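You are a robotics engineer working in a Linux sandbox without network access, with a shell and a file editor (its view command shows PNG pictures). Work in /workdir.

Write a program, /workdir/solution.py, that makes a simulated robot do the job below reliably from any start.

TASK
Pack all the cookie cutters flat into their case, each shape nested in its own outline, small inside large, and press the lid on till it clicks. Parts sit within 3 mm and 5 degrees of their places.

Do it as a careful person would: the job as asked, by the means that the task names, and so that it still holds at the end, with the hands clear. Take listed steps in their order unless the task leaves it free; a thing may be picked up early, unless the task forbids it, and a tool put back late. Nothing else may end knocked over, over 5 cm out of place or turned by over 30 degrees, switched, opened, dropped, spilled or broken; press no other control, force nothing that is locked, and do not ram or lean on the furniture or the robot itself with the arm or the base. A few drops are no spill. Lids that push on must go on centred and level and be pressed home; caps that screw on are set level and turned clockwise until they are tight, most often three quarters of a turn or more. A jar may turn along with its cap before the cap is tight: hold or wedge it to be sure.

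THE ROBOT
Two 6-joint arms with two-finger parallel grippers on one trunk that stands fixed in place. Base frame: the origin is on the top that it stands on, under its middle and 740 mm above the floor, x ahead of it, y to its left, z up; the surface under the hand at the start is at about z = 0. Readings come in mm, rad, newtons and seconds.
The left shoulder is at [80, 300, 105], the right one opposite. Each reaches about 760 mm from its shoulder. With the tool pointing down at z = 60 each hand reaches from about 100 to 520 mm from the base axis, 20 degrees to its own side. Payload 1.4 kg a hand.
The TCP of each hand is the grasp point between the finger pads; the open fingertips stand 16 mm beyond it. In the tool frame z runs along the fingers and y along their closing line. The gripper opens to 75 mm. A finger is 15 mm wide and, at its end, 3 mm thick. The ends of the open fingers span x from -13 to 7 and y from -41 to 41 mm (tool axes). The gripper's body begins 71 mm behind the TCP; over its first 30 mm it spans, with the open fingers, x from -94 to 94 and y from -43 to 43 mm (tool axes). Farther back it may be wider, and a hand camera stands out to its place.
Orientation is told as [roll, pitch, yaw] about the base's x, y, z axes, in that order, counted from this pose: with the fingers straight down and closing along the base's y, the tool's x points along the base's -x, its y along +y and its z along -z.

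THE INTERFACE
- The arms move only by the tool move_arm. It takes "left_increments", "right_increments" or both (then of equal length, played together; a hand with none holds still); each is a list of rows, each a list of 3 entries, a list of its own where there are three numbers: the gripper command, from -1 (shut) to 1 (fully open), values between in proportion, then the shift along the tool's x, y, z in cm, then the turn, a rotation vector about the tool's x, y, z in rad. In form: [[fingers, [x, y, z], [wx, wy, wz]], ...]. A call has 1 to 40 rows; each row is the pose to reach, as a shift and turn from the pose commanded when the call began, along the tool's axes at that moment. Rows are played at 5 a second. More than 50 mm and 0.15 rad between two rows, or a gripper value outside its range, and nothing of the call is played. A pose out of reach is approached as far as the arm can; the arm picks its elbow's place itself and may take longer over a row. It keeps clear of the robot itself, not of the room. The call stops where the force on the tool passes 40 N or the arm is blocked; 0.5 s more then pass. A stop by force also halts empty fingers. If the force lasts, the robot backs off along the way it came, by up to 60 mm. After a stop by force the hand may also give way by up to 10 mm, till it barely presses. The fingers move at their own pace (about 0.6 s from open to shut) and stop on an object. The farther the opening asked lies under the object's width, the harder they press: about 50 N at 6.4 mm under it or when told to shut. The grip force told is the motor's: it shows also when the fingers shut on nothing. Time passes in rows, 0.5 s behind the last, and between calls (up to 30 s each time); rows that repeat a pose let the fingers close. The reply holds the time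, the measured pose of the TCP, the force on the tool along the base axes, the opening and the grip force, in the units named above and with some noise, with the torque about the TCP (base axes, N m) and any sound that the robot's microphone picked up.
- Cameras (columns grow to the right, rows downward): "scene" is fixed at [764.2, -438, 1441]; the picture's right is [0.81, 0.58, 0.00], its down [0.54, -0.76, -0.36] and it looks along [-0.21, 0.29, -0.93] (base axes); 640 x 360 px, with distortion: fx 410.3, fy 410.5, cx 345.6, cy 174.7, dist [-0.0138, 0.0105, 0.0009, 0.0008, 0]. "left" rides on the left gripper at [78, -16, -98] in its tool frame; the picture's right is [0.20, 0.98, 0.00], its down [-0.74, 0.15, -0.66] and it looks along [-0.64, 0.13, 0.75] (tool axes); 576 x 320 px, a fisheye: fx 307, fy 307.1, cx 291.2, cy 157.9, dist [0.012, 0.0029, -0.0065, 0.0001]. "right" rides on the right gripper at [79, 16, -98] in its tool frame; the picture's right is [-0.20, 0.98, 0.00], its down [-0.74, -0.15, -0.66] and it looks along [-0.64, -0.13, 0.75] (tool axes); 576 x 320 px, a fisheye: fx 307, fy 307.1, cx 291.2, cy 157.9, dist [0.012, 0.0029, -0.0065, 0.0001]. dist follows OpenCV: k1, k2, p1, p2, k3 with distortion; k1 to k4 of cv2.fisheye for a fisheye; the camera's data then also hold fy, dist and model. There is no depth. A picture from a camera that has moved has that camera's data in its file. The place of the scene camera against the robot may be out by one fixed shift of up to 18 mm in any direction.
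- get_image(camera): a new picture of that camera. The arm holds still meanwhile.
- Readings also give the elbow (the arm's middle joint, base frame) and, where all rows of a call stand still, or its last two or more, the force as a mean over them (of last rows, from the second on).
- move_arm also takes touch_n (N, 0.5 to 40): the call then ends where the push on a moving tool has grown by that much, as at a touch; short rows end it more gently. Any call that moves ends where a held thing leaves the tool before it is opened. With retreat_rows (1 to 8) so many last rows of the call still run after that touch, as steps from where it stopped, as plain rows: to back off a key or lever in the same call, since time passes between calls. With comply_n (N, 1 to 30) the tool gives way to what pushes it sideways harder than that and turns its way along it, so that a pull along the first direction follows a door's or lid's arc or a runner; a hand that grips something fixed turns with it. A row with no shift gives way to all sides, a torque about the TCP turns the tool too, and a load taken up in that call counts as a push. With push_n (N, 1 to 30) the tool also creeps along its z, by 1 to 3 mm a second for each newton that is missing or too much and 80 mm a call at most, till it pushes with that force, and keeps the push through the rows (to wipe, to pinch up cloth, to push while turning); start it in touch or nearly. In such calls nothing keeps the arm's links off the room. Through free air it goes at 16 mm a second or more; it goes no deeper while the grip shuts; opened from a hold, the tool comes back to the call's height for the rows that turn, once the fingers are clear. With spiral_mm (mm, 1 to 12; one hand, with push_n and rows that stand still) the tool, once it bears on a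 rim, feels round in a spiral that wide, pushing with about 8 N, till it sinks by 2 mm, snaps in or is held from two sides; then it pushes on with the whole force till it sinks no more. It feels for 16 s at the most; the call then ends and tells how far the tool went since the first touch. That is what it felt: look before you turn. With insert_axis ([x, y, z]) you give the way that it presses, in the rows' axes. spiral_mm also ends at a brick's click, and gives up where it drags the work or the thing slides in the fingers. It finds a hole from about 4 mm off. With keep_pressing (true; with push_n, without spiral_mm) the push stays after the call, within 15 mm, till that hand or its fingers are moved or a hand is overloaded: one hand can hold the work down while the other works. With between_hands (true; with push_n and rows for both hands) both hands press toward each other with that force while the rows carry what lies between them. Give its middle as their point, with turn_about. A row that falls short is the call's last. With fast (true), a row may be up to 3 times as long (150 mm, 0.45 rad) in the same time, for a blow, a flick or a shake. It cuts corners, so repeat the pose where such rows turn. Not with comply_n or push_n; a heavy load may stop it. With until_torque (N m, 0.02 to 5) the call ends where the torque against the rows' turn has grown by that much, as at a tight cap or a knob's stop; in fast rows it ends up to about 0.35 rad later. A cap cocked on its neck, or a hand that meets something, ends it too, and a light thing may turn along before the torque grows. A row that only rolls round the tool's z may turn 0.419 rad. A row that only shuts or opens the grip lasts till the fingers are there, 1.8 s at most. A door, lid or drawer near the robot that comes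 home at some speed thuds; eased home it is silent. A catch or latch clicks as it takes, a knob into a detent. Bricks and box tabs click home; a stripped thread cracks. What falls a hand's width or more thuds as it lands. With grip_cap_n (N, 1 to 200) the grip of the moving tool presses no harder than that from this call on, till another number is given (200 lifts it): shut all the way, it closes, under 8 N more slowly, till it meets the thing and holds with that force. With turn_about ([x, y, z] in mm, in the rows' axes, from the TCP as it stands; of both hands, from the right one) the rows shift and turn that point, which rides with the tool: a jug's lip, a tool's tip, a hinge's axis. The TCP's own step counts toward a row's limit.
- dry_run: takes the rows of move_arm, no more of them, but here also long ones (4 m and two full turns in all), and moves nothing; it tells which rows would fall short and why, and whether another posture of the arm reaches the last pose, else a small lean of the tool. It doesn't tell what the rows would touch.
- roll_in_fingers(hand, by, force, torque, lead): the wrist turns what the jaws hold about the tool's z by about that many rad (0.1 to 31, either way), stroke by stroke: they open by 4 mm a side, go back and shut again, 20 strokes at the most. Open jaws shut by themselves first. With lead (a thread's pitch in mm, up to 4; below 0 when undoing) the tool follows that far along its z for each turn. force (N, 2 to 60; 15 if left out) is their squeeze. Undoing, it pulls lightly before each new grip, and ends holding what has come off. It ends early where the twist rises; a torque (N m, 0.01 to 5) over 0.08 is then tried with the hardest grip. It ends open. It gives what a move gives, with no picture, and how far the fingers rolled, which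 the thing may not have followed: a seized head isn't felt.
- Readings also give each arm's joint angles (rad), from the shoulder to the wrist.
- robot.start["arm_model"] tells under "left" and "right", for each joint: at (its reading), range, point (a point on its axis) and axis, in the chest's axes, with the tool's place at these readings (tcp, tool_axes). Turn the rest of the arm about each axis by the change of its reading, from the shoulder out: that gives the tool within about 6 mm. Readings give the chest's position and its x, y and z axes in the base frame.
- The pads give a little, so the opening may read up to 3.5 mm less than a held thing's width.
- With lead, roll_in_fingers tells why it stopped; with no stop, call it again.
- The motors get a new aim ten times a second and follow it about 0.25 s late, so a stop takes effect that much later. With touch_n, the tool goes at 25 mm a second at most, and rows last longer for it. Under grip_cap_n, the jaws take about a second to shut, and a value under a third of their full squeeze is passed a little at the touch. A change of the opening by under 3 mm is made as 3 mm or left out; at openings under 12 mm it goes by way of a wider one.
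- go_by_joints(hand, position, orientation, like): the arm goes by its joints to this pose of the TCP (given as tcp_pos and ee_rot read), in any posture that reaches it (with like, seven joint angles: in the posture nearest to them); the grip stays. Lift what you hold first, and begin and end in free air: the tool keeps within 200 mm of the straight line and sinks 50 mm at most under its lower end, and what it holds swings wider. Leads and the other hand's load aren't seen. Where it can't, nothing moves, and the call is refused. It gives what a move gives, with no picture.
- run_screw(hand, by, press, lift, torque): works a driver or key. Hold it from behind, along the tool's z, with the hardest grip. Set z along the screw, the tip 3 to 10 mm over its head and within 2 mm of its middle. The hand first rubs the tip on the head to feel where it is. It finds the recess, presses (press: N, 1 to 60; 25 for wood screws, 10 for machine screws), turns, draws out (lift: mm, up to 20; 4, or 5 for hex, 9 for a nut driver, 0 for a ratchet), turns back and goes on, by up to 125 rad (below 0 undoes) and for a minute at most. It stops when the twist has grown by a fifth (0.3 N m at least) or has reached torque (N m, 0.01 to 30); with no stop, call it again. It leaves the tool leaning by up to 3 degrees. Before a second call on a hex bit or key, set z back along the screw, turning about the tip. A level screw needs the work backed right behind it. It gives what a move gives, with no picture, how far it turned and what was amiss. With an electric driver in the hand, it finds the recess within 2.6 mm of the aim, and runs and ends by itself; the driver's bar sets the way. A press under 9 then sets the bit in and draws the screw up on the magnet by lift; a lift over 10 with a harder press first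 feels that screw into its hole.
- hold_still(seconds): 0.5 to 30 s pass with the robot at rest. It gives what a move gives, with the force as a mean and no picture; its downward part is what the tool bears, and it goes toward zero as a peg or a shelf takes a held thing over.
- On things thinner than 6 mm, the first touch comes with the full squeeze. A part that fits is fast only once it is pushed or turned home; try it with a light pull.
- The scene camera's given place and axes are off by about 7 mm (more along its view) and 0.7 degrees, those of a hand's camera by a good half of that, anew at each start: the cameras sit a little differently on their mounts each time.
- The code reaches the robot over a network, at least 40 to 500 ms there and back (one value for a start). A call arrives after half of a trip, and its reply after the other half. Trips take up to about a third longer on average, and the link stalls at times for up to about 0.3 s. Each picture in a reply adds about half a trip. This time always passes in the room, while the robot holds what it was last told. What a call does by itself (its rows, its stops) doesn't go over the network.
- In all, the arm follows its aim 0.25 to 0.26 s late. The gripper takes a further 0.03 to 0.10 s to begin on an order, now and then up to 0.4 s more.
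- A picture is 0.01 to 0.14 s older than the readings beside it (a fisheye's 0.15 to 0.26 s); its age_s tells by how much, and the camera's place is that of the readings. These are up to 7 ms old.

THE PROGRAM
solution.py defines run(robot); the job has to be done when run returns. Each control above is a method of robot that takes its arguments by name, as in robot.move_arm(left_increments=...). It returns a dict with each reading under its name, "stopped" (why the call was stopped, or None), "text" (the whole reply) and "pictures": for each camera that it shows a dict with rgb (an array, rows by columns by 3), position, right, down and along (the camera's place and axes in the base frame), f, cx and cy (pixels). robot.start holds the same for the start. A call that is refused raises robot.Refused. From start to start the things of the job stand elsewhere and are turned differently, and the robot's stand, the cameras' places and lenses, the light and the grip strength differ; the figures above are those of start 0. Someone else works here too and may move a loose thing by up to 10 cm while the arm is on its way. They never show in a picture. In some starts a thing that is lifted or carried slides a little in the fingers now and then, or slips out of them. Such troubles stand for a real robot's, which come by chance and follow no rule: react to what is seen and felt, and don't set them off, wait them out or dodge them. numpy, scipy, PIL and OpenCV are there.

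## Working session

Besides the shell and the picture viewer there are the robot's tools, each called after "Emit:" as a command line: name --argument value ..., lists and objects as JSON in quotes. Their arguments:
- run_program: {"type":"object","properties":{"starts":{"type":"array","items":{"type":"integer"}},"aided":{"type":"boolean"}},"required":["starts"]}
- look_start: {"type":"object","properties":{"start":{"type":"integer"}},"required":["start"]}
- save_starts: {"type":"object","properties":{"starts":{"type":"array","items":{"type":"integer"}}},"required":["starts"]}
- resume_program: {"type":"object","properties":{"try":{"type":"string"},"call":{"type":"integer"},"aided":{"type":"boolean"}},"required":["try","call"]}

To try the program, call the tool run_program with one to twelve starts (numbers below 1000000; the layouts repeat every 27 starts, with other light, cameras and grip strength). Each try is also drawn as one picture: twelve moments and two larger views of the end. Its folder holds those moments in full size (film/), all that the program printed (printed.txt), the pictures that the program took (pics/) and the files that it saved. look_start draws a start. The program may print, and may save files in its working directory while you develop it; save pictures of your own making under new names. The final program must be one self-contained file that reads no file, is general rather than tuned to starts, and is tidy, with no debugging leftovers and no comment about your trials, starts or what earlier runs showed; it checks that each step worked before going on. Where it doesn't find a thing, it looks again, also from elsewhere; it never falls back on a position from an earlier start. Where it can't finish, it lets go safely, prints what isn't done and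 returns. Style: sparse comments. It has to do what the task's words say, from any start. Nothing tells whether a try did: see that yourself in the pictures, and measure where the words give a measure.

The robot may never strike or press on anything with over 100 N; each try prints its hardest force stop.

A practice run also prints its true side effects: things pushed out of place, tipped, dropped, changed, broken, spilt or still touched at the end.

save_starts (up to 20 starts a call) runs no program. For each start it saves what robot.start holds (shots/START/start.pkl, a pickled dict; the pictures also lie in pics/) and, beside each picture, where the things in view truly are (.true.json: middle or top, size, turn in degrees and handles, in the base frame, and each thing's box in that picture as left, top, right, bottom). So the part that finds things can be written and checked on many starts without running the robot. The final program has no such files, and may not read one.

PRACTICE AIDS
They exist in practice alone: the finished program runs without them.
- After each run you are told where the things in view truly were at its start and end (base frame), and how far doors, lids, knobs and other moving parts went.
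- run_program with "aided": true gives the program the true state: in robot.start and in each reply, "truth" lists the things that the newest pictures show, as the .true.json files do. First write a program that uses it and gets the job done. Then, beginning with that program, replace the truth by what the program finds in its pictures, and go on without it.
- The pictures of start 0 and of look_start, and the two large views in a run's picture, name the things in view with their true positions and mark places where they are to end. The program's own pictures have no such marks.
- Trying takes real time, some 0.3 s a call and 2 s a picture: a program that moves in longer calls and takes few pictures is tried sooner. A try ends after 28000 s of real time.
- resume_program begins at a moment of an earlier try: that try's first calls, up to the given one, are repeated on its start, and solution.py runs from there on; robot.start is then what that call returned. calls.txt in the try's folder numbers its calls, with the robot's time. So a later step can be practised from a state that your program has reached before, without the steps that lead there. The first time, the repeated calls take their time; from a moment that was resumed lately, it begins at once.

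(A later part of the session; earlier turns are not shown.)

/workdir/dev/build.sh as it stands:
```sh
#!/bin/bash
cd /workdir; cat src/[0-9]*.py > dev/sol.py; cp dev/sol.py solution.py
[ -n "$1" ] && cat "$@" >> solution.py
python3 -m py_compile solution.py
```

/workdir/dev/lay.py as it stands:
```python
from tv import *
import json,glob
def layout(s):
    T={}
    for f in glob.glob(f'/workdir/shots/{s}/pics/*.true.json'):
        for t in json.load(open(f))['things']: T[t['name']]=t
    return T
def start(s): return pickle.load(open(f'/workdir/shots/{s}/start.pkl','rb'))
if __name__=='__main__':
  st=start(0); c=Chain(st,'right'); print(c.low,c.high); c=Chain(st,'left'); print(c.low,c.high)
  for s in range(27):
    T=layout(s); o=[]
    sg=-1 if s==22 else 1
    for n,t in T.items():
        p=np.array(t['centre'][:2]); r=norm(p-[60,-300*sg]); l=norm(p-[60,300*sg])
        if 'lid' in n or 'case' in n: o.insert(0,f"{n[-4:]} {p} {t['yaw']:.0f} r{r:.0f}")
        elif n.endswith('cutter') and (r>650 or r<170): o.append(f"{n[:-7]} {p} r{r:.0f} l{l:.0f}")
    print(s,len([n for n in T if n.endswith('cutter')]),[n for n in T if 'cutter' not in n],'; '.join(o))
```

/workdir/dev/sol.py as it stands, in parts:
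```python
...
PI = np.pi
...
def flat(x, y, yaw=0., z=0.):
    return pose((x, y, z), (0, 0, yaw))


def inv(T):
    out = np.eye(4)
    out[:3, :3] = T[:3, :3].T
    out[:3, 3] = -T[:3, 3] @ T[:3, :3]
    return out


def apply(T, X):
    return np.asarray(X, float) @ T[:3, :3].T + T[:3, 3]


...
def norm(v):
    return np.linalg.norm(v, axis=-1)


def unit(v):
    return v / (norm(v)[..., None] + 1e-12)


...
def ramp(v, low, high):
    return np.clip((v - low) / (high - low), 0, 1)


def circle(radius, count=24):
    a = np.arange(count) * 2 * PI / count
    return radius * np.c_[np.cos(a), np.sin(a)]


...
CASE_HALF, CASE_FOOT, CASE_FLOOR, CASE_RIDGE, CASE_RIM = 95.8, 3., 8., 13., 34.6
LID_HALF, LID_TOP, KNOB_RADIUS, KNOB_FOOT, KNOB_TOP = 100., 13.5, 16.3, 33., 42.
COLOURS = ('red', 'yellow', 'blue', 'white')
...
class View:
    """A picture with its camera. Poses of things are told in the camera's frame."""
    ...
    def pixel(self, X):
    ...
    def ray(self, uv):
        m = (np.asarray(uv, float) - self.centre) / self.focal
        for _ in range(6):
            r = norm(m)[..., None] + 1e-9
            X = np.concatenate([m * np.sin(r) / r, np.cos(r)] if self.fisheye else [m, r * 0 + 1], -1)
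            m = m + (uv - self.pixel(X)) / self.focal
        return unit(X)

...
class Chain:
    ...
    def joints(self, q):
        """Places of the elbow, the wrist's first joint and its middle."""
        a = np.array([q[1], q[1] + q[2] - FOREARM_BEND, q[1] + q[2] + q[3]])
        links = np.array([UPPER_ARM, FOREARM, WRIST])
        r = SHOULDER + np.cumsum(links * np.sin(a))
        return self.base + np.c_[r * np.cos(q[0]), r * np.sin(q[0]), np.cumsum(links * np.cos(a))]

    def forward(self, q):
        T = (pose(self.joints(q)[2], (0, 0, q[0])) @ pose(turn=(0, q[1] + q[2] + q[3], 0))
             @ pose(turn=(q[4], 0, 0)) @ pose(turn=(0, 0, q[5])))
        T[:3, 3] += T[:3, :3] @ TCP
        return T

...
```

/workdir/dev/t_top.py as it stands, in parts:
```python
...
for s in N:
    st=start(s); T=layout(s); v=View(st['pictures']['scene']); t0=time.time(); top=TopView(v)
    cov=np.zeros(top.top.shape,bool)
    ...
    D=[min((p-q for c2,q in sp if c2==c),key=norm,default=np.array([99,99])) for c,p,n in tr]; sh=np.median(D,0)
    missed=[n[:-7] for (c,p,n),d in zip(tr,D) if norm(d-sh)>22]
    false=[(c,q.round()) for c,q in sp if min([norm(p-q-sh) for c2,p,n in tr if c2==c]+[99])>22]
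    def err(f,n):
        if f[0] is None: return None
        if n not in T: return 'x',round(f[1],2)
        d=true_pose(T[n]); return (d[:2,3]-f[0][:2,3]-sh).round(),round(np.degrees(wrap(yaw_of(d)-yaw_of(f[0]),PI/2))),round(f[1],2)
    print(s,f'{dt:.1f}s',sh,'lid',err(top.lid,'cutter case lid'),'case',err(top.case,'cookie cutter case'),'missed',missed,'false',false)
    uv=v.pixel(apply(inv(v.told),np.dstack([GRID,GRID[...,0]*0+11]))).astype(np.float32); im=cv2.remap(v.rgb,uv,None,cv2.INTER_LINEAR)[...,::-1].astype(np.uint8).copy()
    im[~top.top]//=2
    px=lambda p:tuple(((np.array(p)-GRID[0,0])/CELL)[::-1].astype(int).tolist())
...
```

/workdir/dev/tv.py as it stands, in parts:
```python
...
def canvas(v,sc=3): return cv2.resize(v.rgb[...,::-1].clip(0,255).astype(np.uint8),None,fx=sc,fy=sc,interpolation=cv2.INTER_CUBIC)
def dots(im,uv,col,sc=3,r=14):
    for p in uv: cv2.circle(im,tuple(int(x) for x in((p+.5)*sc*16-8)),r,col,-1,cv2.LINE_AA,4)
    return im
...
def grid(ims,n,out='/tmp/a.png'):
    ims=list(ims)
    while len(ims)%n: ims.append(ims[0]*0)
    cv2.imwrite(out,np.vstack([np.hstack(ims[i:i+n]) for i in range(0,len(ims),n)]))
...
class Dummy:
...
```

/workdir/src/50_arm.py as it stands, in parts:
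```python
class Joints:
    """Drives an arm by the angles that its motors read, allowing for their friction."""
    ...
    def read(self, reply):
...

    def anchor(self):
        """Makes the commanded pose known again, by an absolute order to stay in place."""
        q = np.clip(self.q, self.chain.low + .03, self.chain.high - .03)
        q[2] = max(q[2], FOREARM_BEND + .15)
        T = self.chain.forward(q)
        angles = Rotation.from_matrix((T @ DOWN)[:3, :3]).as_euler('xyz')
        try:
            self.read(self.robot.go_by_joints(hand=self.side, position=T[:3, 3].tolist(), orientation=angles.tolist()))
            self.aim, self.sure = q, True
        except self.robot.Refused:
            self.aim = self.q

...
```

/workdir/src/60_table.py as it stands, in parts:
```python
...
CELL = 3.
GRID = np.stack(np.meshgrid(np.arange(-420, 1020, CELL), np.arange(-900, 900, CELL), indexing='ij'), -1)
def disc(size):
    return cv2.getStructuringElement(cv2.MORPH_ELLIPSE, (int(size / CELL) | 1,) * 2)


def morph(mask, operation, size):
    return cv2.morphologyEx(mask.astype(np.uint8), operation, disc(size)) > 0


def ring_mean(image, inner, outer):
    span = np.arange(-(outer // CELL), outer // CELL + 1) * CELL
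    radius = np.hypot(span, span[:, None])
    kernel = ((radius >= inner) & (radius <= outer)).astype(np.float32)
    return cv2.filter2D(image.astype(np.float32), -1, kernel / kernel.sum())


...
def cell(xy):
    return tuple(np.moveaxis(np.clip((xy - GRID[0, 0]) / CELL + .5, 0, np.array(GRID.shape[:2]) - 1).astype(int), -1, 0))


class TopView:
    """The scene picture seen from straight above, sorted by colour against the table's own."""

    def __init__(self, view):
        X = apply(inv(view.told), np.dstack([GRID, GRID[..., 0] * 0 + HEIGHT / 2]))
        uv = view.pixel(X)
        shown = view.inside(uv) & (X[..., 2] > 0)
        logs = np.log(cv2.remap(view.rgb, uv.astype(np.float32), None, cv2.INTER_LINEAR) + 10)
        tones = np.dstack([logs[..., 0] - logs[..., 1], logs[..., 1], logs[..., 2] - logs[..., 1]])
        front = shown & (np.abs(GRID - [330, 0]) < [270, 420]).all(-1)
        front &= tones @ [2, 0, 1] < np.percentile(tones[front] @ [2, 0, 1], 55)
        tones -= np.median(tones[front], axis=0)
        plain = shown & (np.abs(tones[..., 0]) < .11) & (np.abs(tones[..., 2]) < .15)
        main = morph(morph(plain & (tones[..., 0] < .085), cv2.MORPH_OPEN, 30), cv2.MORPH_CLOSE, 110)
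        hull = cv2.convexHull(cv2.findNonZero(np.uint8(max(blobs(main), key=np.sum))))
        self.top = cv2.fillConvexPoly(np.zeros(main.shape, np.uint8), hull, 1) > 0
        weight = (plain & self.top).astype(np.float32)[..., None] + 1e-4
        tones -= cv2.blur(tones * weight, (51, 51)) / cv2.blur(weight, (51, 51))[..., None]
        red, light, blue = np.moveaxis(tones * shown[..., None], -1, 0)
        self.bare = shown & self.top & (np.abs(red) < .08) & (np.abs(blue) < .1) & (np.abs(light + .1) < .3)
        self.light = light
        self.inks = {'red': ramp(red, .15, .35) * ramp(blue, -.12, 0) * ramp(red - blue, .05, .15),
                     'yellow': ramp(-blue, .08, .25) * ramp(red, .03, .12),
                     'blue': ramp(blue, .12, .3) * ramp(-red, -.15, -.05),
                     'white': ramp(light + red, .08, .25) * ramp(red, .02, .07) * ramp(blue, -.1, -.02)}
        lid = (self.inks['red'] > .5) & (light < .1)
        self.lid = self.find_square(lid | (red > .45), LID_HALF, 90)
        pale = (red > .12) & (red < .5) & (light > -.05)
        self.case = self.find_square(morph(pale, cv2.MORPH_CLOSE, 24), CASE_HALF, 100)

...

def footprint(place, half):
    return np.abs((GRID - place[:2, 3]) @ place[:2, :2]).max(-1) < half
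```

View /tmp/a.png

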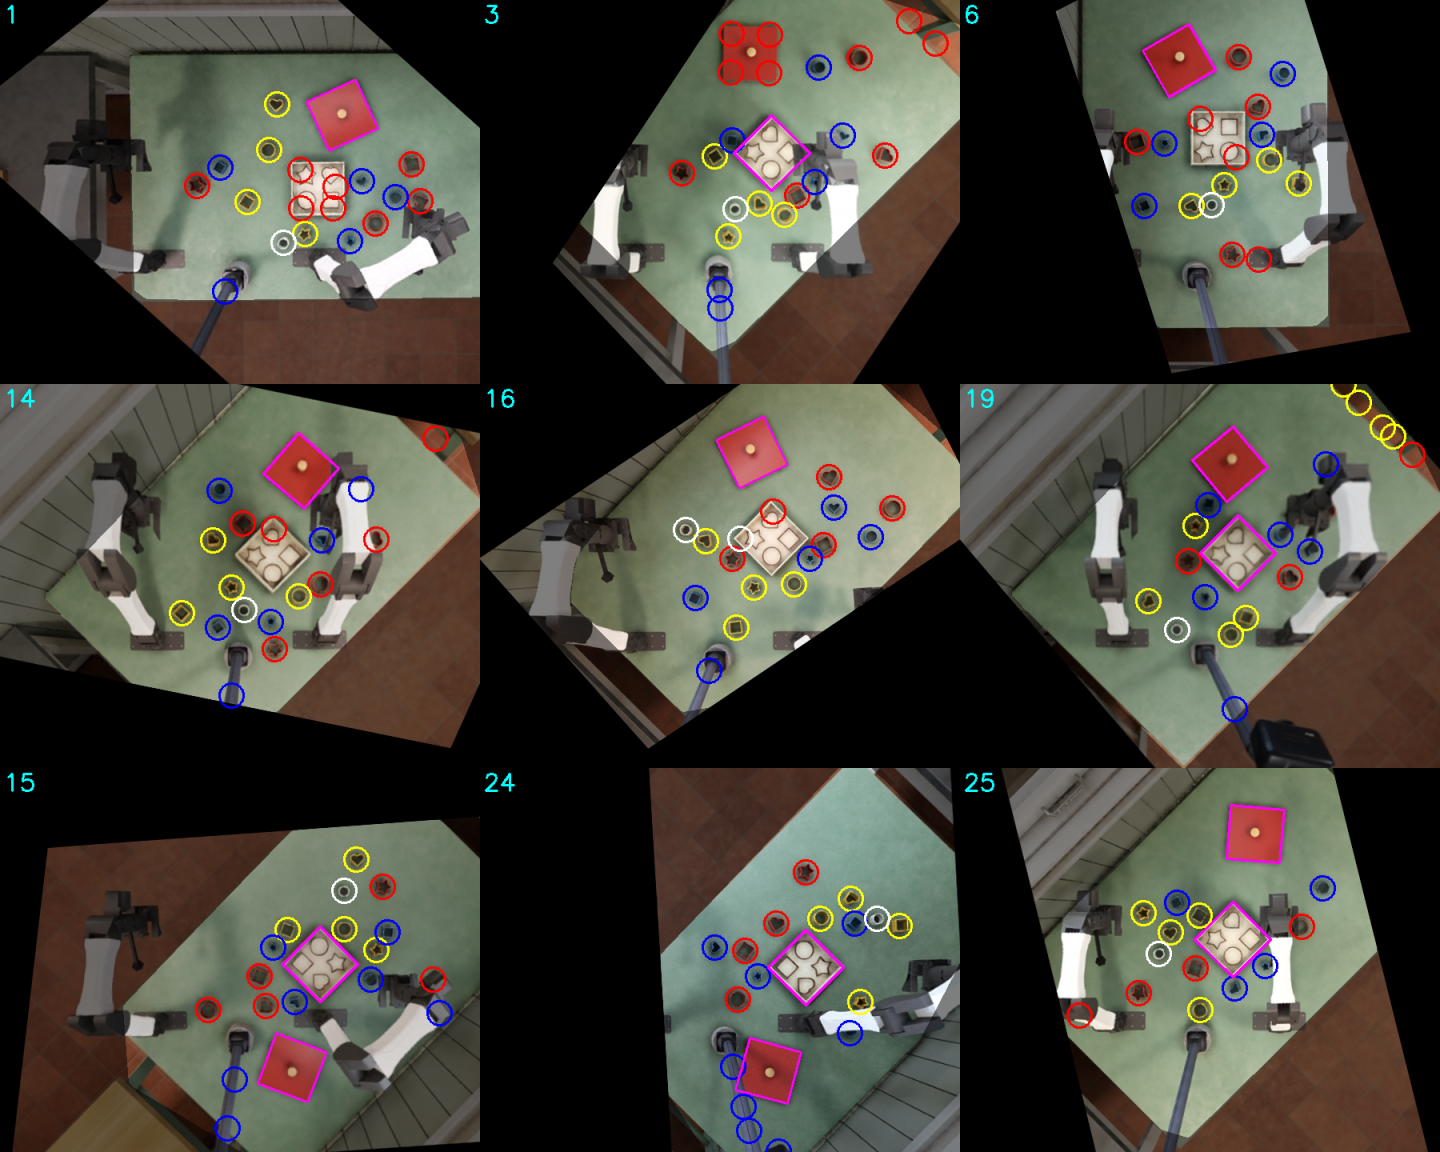

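```bash
cd /workdir && python3 - <<'E'
import re
s=open('src/60_table.py').read()
a=s.index("        lid = (self.inks")
b=s.index("def footprint")
s=s[:a]+'''        self.hidden = np.zeros(main.shape, np.uint8)
        eye = view.told[:3, 3]
        for (x, y, z), radius in balls:
            scale = eye[2] / (eye[2] - z)
            at = (eye[:2] + ([x, y] - eye[:2]) * scale - GRID[0, 0]) / CELL
            cv2.circle(self.hidden, (int(at[1]), int(at[0])), int((radius * scale + 10) / CELL), 1, -1)
        self.hidden = (self.hidden > 0) | ~shown
        self.lid = self.find_square(ramp(red, .3, .5), LID_HALF)
        self.case = self.find_square(ramp(light + 2 * red, .12, .3) * ramp(-red, -.55, -.4), CASE_HALF)

    def find_square(self, ink, half):
        """The pose of the square of that size that the ink fills best, and how well it does."""
        ink = np.where(self.hidden, .3, ink * self.top).astype(np.float32)
        span = np.arange(-54, 55) * CELL
        local, best = np.stack(np.meshgrid(span, span, indexing='ij'), -1), (None, 0.)
        for yaw in np.arange(0, PI / 2, PI / 48):
            size = np.abs(local @ flat(0, 0, yaw)[:2, :2]).max(-1) - half
            inside, outside = size < 0, (size >= 0) & (size < 18)
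            score = cv2.filter2D(ink, -1, np.float32(inside / inside.sum() - .6 * outside / outside.sum()))
            if score.max() > best[1]:
                best = flat(*GRID.reshape(-1, 2)[score.argmax()], yaw), score.max()
        return best

    def cutters(self, covered):
        """Level and place of each coloured ring outside the covered area."""
        free = morph(self.top, cv2.MORPH_ERODE, 50) & ~covered & ~self.hidden
        around, found = ring_mean(self.bare, 40, 52), []
        for level, colour in enumerate(COLOURS):
            ink = self.inks[colour] * ~covered
            score = ring_mean(ink, 0, 36 - 4 * level) - ring_mean(ink, 42 - 4 * level, 54 - 4 * level)
            score = cv2.GaussianBlur(score, (0, 0), 2)
            ok = free & (score > .08) & (score == cv2.dilate(score, disc(80))) & (around > .3)
            if colour == 'white':
                ok &= (around > .6) & (ring_mean(self.light, 14, 21) > ring_mean(self.light, 0, 8) + .1)
            found += [(level, xy) for xy in GRID[ok] if all(norm(xy - other) > 40 for _, other in found)]
            self.dbg = getattr(self, 'dbg', {}); self.dbg[level] = score; self.around = around
        return found


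'''+s[b:]
s=s.replace("def __init__(self, view):","def __init__(self, view, balls):")
open('src/60_table.py','w').write(s)
s=open('src/50_arm.py').read()
s=s.replace('''    def anchor(self):''','''    def balls(self):
        """Centres and radii of balls that enclose the arm."""
        hand = apply(self.chain.forward(self.q), [[-35, 0, -95], [0, 0, 0], [80, 0, -105]])
        base = self.chain.base
        line = np.vstack([base * [1, 1, 0], base, self.chain.joints(self.q), hand])
        radii = (35, 40, 42, 40, 45, 60, 45, 30)
        return [(line[k] + s * (line[k + 1] - line[k]), radii[k] + s * (radii[k + 1] - radii[k]))
                for k in range(len(line) - 1) for s in np.linspace(0, 1, 8)]

    def anchor(self):''')
open('src/50_arm.py','w').write(s)
s=open('dev/t_top.py').read()
s=s.replace("top=TopView(v)","top=TopView(v,Joints(Dummy(st),'left').balls()+Joints(Dummy(st),'right').balls()+[((0,0,z),36 if z<60 else 24) for z in range(0,900,20)])")
s=s.replace("false=[(c,q.round())","false=[(c,*q.round().tolist(),round(float(top.dbg[COLOURS.index(c)][cell(q)]),2),round(float(top.around[cell(q)]),2))")
s=s.replace("missed=[n[:-7] for (c,p,n),d in zip(tr,D) if norm(d-sh)>22]","missed=[n[:-7] for (c,p,n),d in zip(tr,D) if norm(d-sh)>22 and not top.hidden[cell(p-sh)]]; low=min((round(float(top.dbg[COLOURS.index(c)][cell(p-d)]),2),c) for (c,p,n),d in zip(tr,D) if norm(d-sh)<22); hid=sum(top.hidden[cell(p-sh)] for c,p,n in tr)")
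s=s.replace("'missed',missed","'hid',hid,'low',low,'missed',missed").replace("round(f[1],2)","round(float(f[1]),2)").replace("-sh).round(),","-sh).round().tolist(),")
s=s.replace("im[~top.top]//=2","im[~top.top]//=2; im[top.hidden,1]//=2")
open('dev/t_top.py','w').write(s)
E
dev/build.sh; cd dev; python3 t_top.py
```

```text
0 0.9s [-12.  13.] lid ([-5.0, -2.0], 0, 0.85) case ([-3.0, -4.0], 0, 0.61) hid 1 low (0.18, 'white') missed [] false [('red', 78.0, 228.0, 0.08, 0.58)]
1 0.8s [ 8. -2.] lid ([-6.0, -3.0], -2, 0.89) case ([3.0, -4.0], -4, 0.75) hid 0 low (0.29, 'white') missed [] false []
2 0.9s [-2.  0.] lid ([0.0, 4.0], 1, 0.9) case ([2.0, -9.0], 0, 0.63) hid 2 low (0.32, 'blue') missed [] false [('red', 69.0, 240.0, 0.08, 0.56)]
3 0.8s [-7. -3.] lid ([-5.0, -4.0], -1, 0.82) case ([-2.0, -6.0], 0, 0.78) hid 1 low (0.3, 'red') missed [] false [('red', 855.0, -810.0, 0.19, 0.61), ('red', 939.0, -711.0, 0.13, 0.39)]
4 0.9s [ 5. 10.] lid ([-4.0, 2.0], 1, 0.87) case ('x', 0.84) hid 0 low (0.22, 'white') missed [] false []
5 0.8s [2.5 2.5] lid ([-4.0, -8.0], 0, 0.86) case ([-4.0, -4.0], 0, 0.82) hid 1 low (0.28, 'white') missed [] false [('yellow', 216.0, 18.0, 0.31, 0.99)]
6 1.0s [  5. -14.] lid ([-4.0, -4.0], 0, 0.87) case ([-6.0, 3.0], -4, 0.72) hid 1 low (0.28, 'white') missed [] false [('red', 45.0, -222.0, 0.1, 0.65)]
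7 1.2s [ 1. -2.] lid ([-2.0, -3.0], 2, 0.88) case ('x', 0.79) hid 0 low (0.23, 'red') missed [] false []
8 0.8s [-5. -5.] lid ([-7.0, -1.0], -1, 0.81) case ([4.0, -10.0], 0, 0.66) hid 2 low (0.24, 'red') missed [] false [('red', 60.0, 249.0, 0.09, 0.56), ('blue', 522.0, -279.0, 0.32, 0.55)]
9 0.9s [14.  1.] lid ([4.0, -8.0], 0, 0.94) case ([-16.0, -14.0], 0, 0.78) hid 0 low (0.23, 'white') missed [] false []
10 0.9s [-14.  -6.] lid ([-2.0, -3.0], 0, 0.92) case ([-1.0, -3.0], 0, 0.83) hid 2 low (0.24, 'blue') missed [] false [('red', 873.0, -777.0, 0.09, 0.53)]
11 0.9s [ 0. 23.] lid ([-8.0, 3.0], 1, 0.79) case ([0.0, -8.0], 0, 0.74) hid 1 low (0.28, 'red') missed [] false [('red', 882.0, -900.0, 0.1, 0.45), ('yellow', 846.0, -858.0, 0.12, 0.48)]
12 1.1s [ 9. 10.] lid ([-6.0, -7.0], -2, 0.91) case ([-6.0, -1.0], 0, 0.8) hid 1 low (0.28, 'white') missed [] false [('red', 51.0, 231.0, 0.14, 0.62), ('red', 858.0, -804.0, 0.1, 0.51)]
13 1.1s [ 8. -2.] lid ([-1.0, 7.0], 2, 0.9) case ([3.0, 1.0], 0, 0.85) hid 2 low (0.23, 'white') missed [] false [('yellow', 738.0, -780.0, 0.17, 0.38)]
14 0.9s [-3. -5.] lid ([-5.0, -5.0], 0, 0.83) case ([-13.0, -11.0], -4, 0.75) hid 1 low (0.22, 'red') missed [] false [('red', 813.0, -735.0, 0.2, 0.38), ('blue', -150.0, 30.0, 0.54, 0.56)]
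15 1.0s [-19.   1.] lid ([4.0, 5.0], -2, 0.87) case ([9.0, 5.0], 0, 0.82) hid 0 low (0.21, 'white') missed [] false [('red', 225.0, -726.0, 0.2, 0.46), ('blue', -333.0, 45.0, 0.21, 0.4)]
16 1.1s [ 1. -2.] lid ([-2.0, -2.0], 0, 0.88) case ([-4.0, -1.0], 0, 0.86) hid 0 low (0.23, 'red') missed [] false []
17 1.3s [12. -1.] lid ([-6.0, 5.0], 1, 0.9) case ([-6.0, 4.0], 0, 0.65) hid 1 low (0.27, 'white') missed [] false []
18 1.3s [ 11. -14.] lid ([-1.0, 3.0], 0, 0.81) case ([-7.0, -6.0], 0, 0.47) hid 1 low (0.26, 'red') missed [] false [('yellow', 783.0, -840.0, 0.12, 0.32), ('blue', -138.0, 132.0, 0.36, 0.7)]
19 1.1s [-10.  11.] lid ([-4.0, -2.0], -1, 0.83) case ([-12.0, 0.0], -11, 0.71) hid 4 low (0.26, 'white') missed [] false [('red', 753.0, -798.0, 0.1, 0.43), ('yellow', 822.0, -726.0, 0.12, 0.45), ('yellow', 855.0, -687.0, 0.12, 0.37), ('yellow', 948.0, -597.0, 0.26, 0.43), ('yellow', 1017.0, -540.0, 0.61, 0.39), ('blue', -201.0, -132.0, 0.47, 0.41), ('blue', 717.0, -474.0, 0.15, 0.47)]
20 1.0s [ 12. -17.] lid ([-7.0, 0.0], -1, 0.8) case ([-7.0, -23.0], 0, 0.76) hid 2 low (0.33, 'blue') missed [] false []
21 0.9s [-14.   4.] lid ([0.0, -4.0], 1, 0.87) case ([5.0, -4.0], 0, 0.78) hid 1 low (0.31, 'white') missed [] false [('red', 855.0, -831.0, 0.08, 0.49), ('yellow', 792.0, -900.0, 0.15, 0.49)]
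22 1.2s [11. -5.] lid ([-4.0, -3.0], 0, 0.87) case ([3.0, 17.0], -4, 0.43) hid 2 low (0.25, 'white') missed [] false [('red', 51.0, 357.0, 0.1, 0.47), ('blue', -255.0, -132.0, 0.37, 0.52), ('blue', -192.0, -102.0, 0.33, 0.72)]
23 0.9s [-12.  14.] lid ([-6.0, 4.0], 2, 0.85) case ([0.0, -2.0], 0, 0.79) hid 2 low (0.22, 'red') missed [] false [('red', 75.0, 231.0, 0.11, 0.59)]
24 0.9s [-6. 21.] lid ([5.0, 6.0], 0, 0.63) case ([-1.0, 12.0], 0, 0.73) hid 1 low (0.35, 'red') missed [] false [('blue', -342.0, -111.0, 0.11, 0.58), ('blue', -255.0, -90.0, 0.18, 0.62)]
25 0.8s [-9. -4.] lid ([-3.0, 3.0], -1, 0.85) case ([2.0, -3.0], 0, 0.87) hid 2 low (0.19, 'red') missed [] false []
26 0.8s [1. 6.] lid ([-2.0, 5.0], 0, 0.9) case ([4.0, -1.0], 0, 0.85) hid 1 low (0.31, 'red') missed [] false [('red', 894.0, -618.0, 0.11, 0.37), ('yellow', 825.0, -714.0, 0.11, 0.38)]
```

```bash
cd /workdir/dev; cat > t14.py <<'E'
from lay import *
ims=[]
for s in (0,14,18,19,22,24):
    st=start(s); v=View(st['pictures']['scene']); im=canvas(v,1)
    X=np.array([[0,0,z] for z in range(0,1000,100)]); dots(im,v.pixel(apply(inv(v.told),X)),(0,255,0),1,30); ims.append(im); print(s,v.told[:3,3])
grid(ims,2)
E
python3 t14.py
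```

```text
0 [ 764.2 -438.  1441. ]
14 [   8.2  -52.5 1105.8]
18 [ 174.9 -378.4 1179.3]
19 [  41.3  192.2 1102. ]
22 [ 670.1  542.6 1429.4]
24 [ 171.9  126.3 1172.6]
```

View /tmp/a.png

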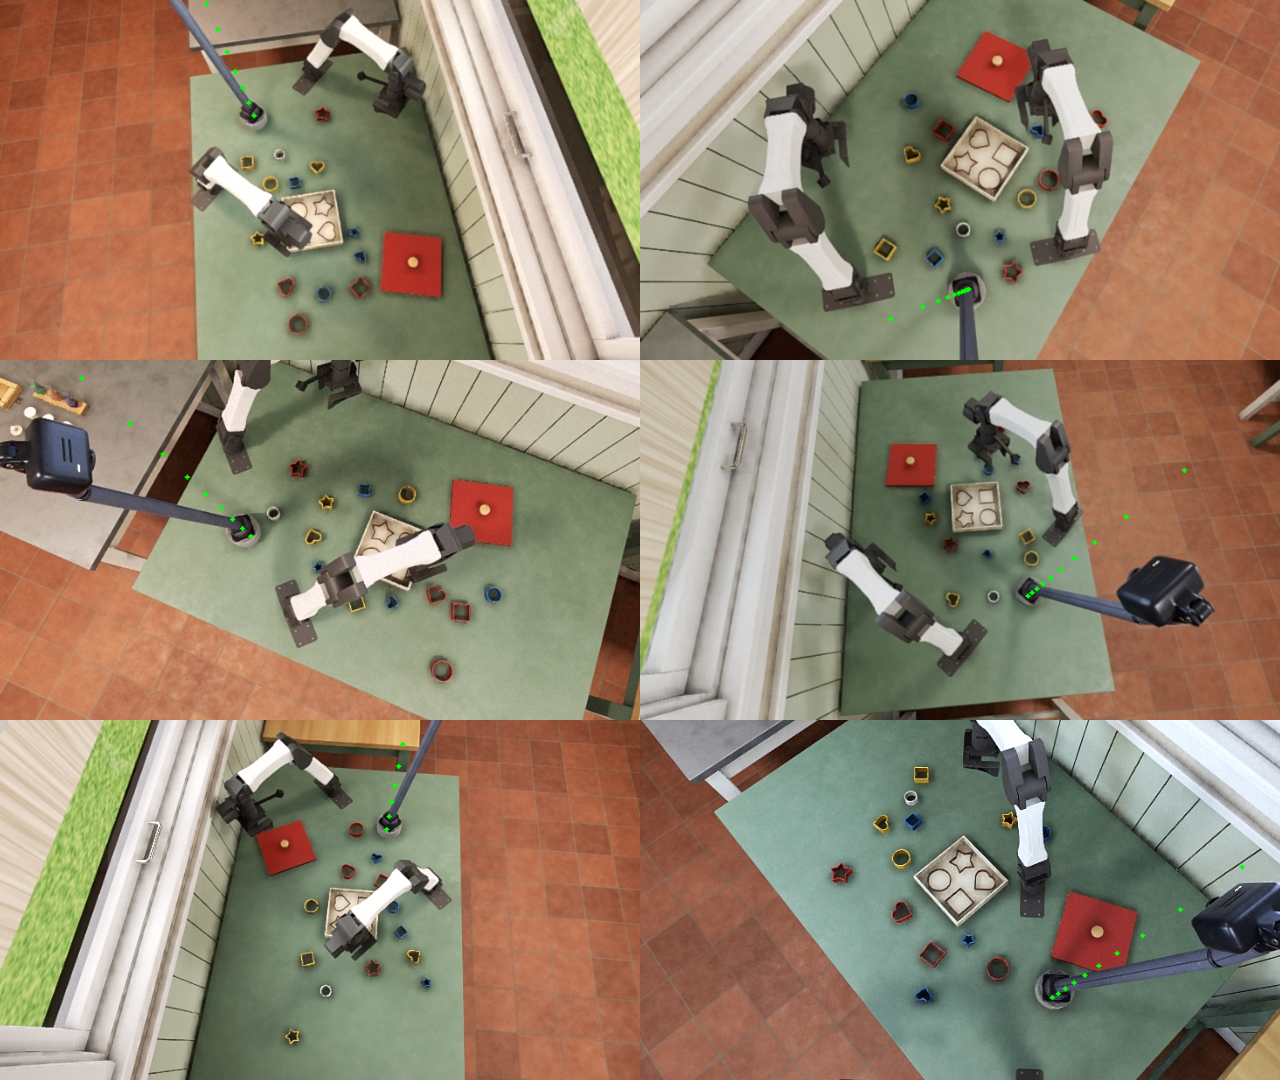

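```bash
cd /workdir/dev; cat > t14.py <<'E'
from lay import *
from scipy.optimize import least_squares
obs={0:[(250,105),(178,3)],14:[(966-640,305),(969-640,355)],18:[(225,525-360),(95,497-360)],19:[(1045-640,595-360),(1120-640,612-360)],22:[(397,810-720),(432,723-720)],24:[(1080-640,982-720),(1200-640,952-720)]}
V={s:View(start(s)['pictures']['scene']) for s in obs}
def res(p):
    o=[]
    for s,uv in obs.items():
        v=V[s]
        for u in uv:
            d=v.told[:3,:3]@v.ray(np.array(u,float)); n=unit(np.cross(d,[p[2],p[3],1])); o.append(n@(v.told[:3,3]-[p[0],p[1],0]))
    return o
r=least_squares(res,[0,0,0,0]); print(r.x,r.fun)
E
python3 t14.py; python3 - <<'E'
import sys; sys.path.insert(0,'/workdir/dev')
import pickle,glob
for f in sorted(glob.glob('/workdir/runs/00[4578]*/printed.txt')):
    t=open(f).read()
    for l in t.split('\n'):
        if 'dry' in l.lower() or 'short' in l: print(f[14:24],l[:400])
E
```

```text
[20.96  5.54 -0.29 -0.03] [ -0.63  -0.09   2.44   3.98   0.68   0.99  -4.24   7.88  13.94   4.53 -16.86 -11.12]
004_start0 {'stopped': None, 'text': 'right hand would fall short: row 1 (row 1: joint 4 at its end (1 is at the shoulder); short by 241.0 mm and 0.0 rad; no clear posture reaches the last pose from here)', 'right hand would fall short': 'row 1 (row 1: joint 4 at its end (1 is at the shoulder); short by 241.0 mm and 0.0 rad; no clear posture reaches the last pose from here)', 'truth': [{'name': 'large star c
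004_start0 {'stopped': None, 'text': "right hand would fall short: row 1 (row 1: the arm would meet the robot's body; short by 51.0 mm and 0.0 rad; no clear posture reaches the last pose from here)", 'right hand would fall short': "row 1 (row 1: the arm would meet the robot's body; short by 51.0 mm and 0.0 rad; no clear posture reaches the last pose from here)", 'truth': [{'name': 'large star cutter', 'centr
```

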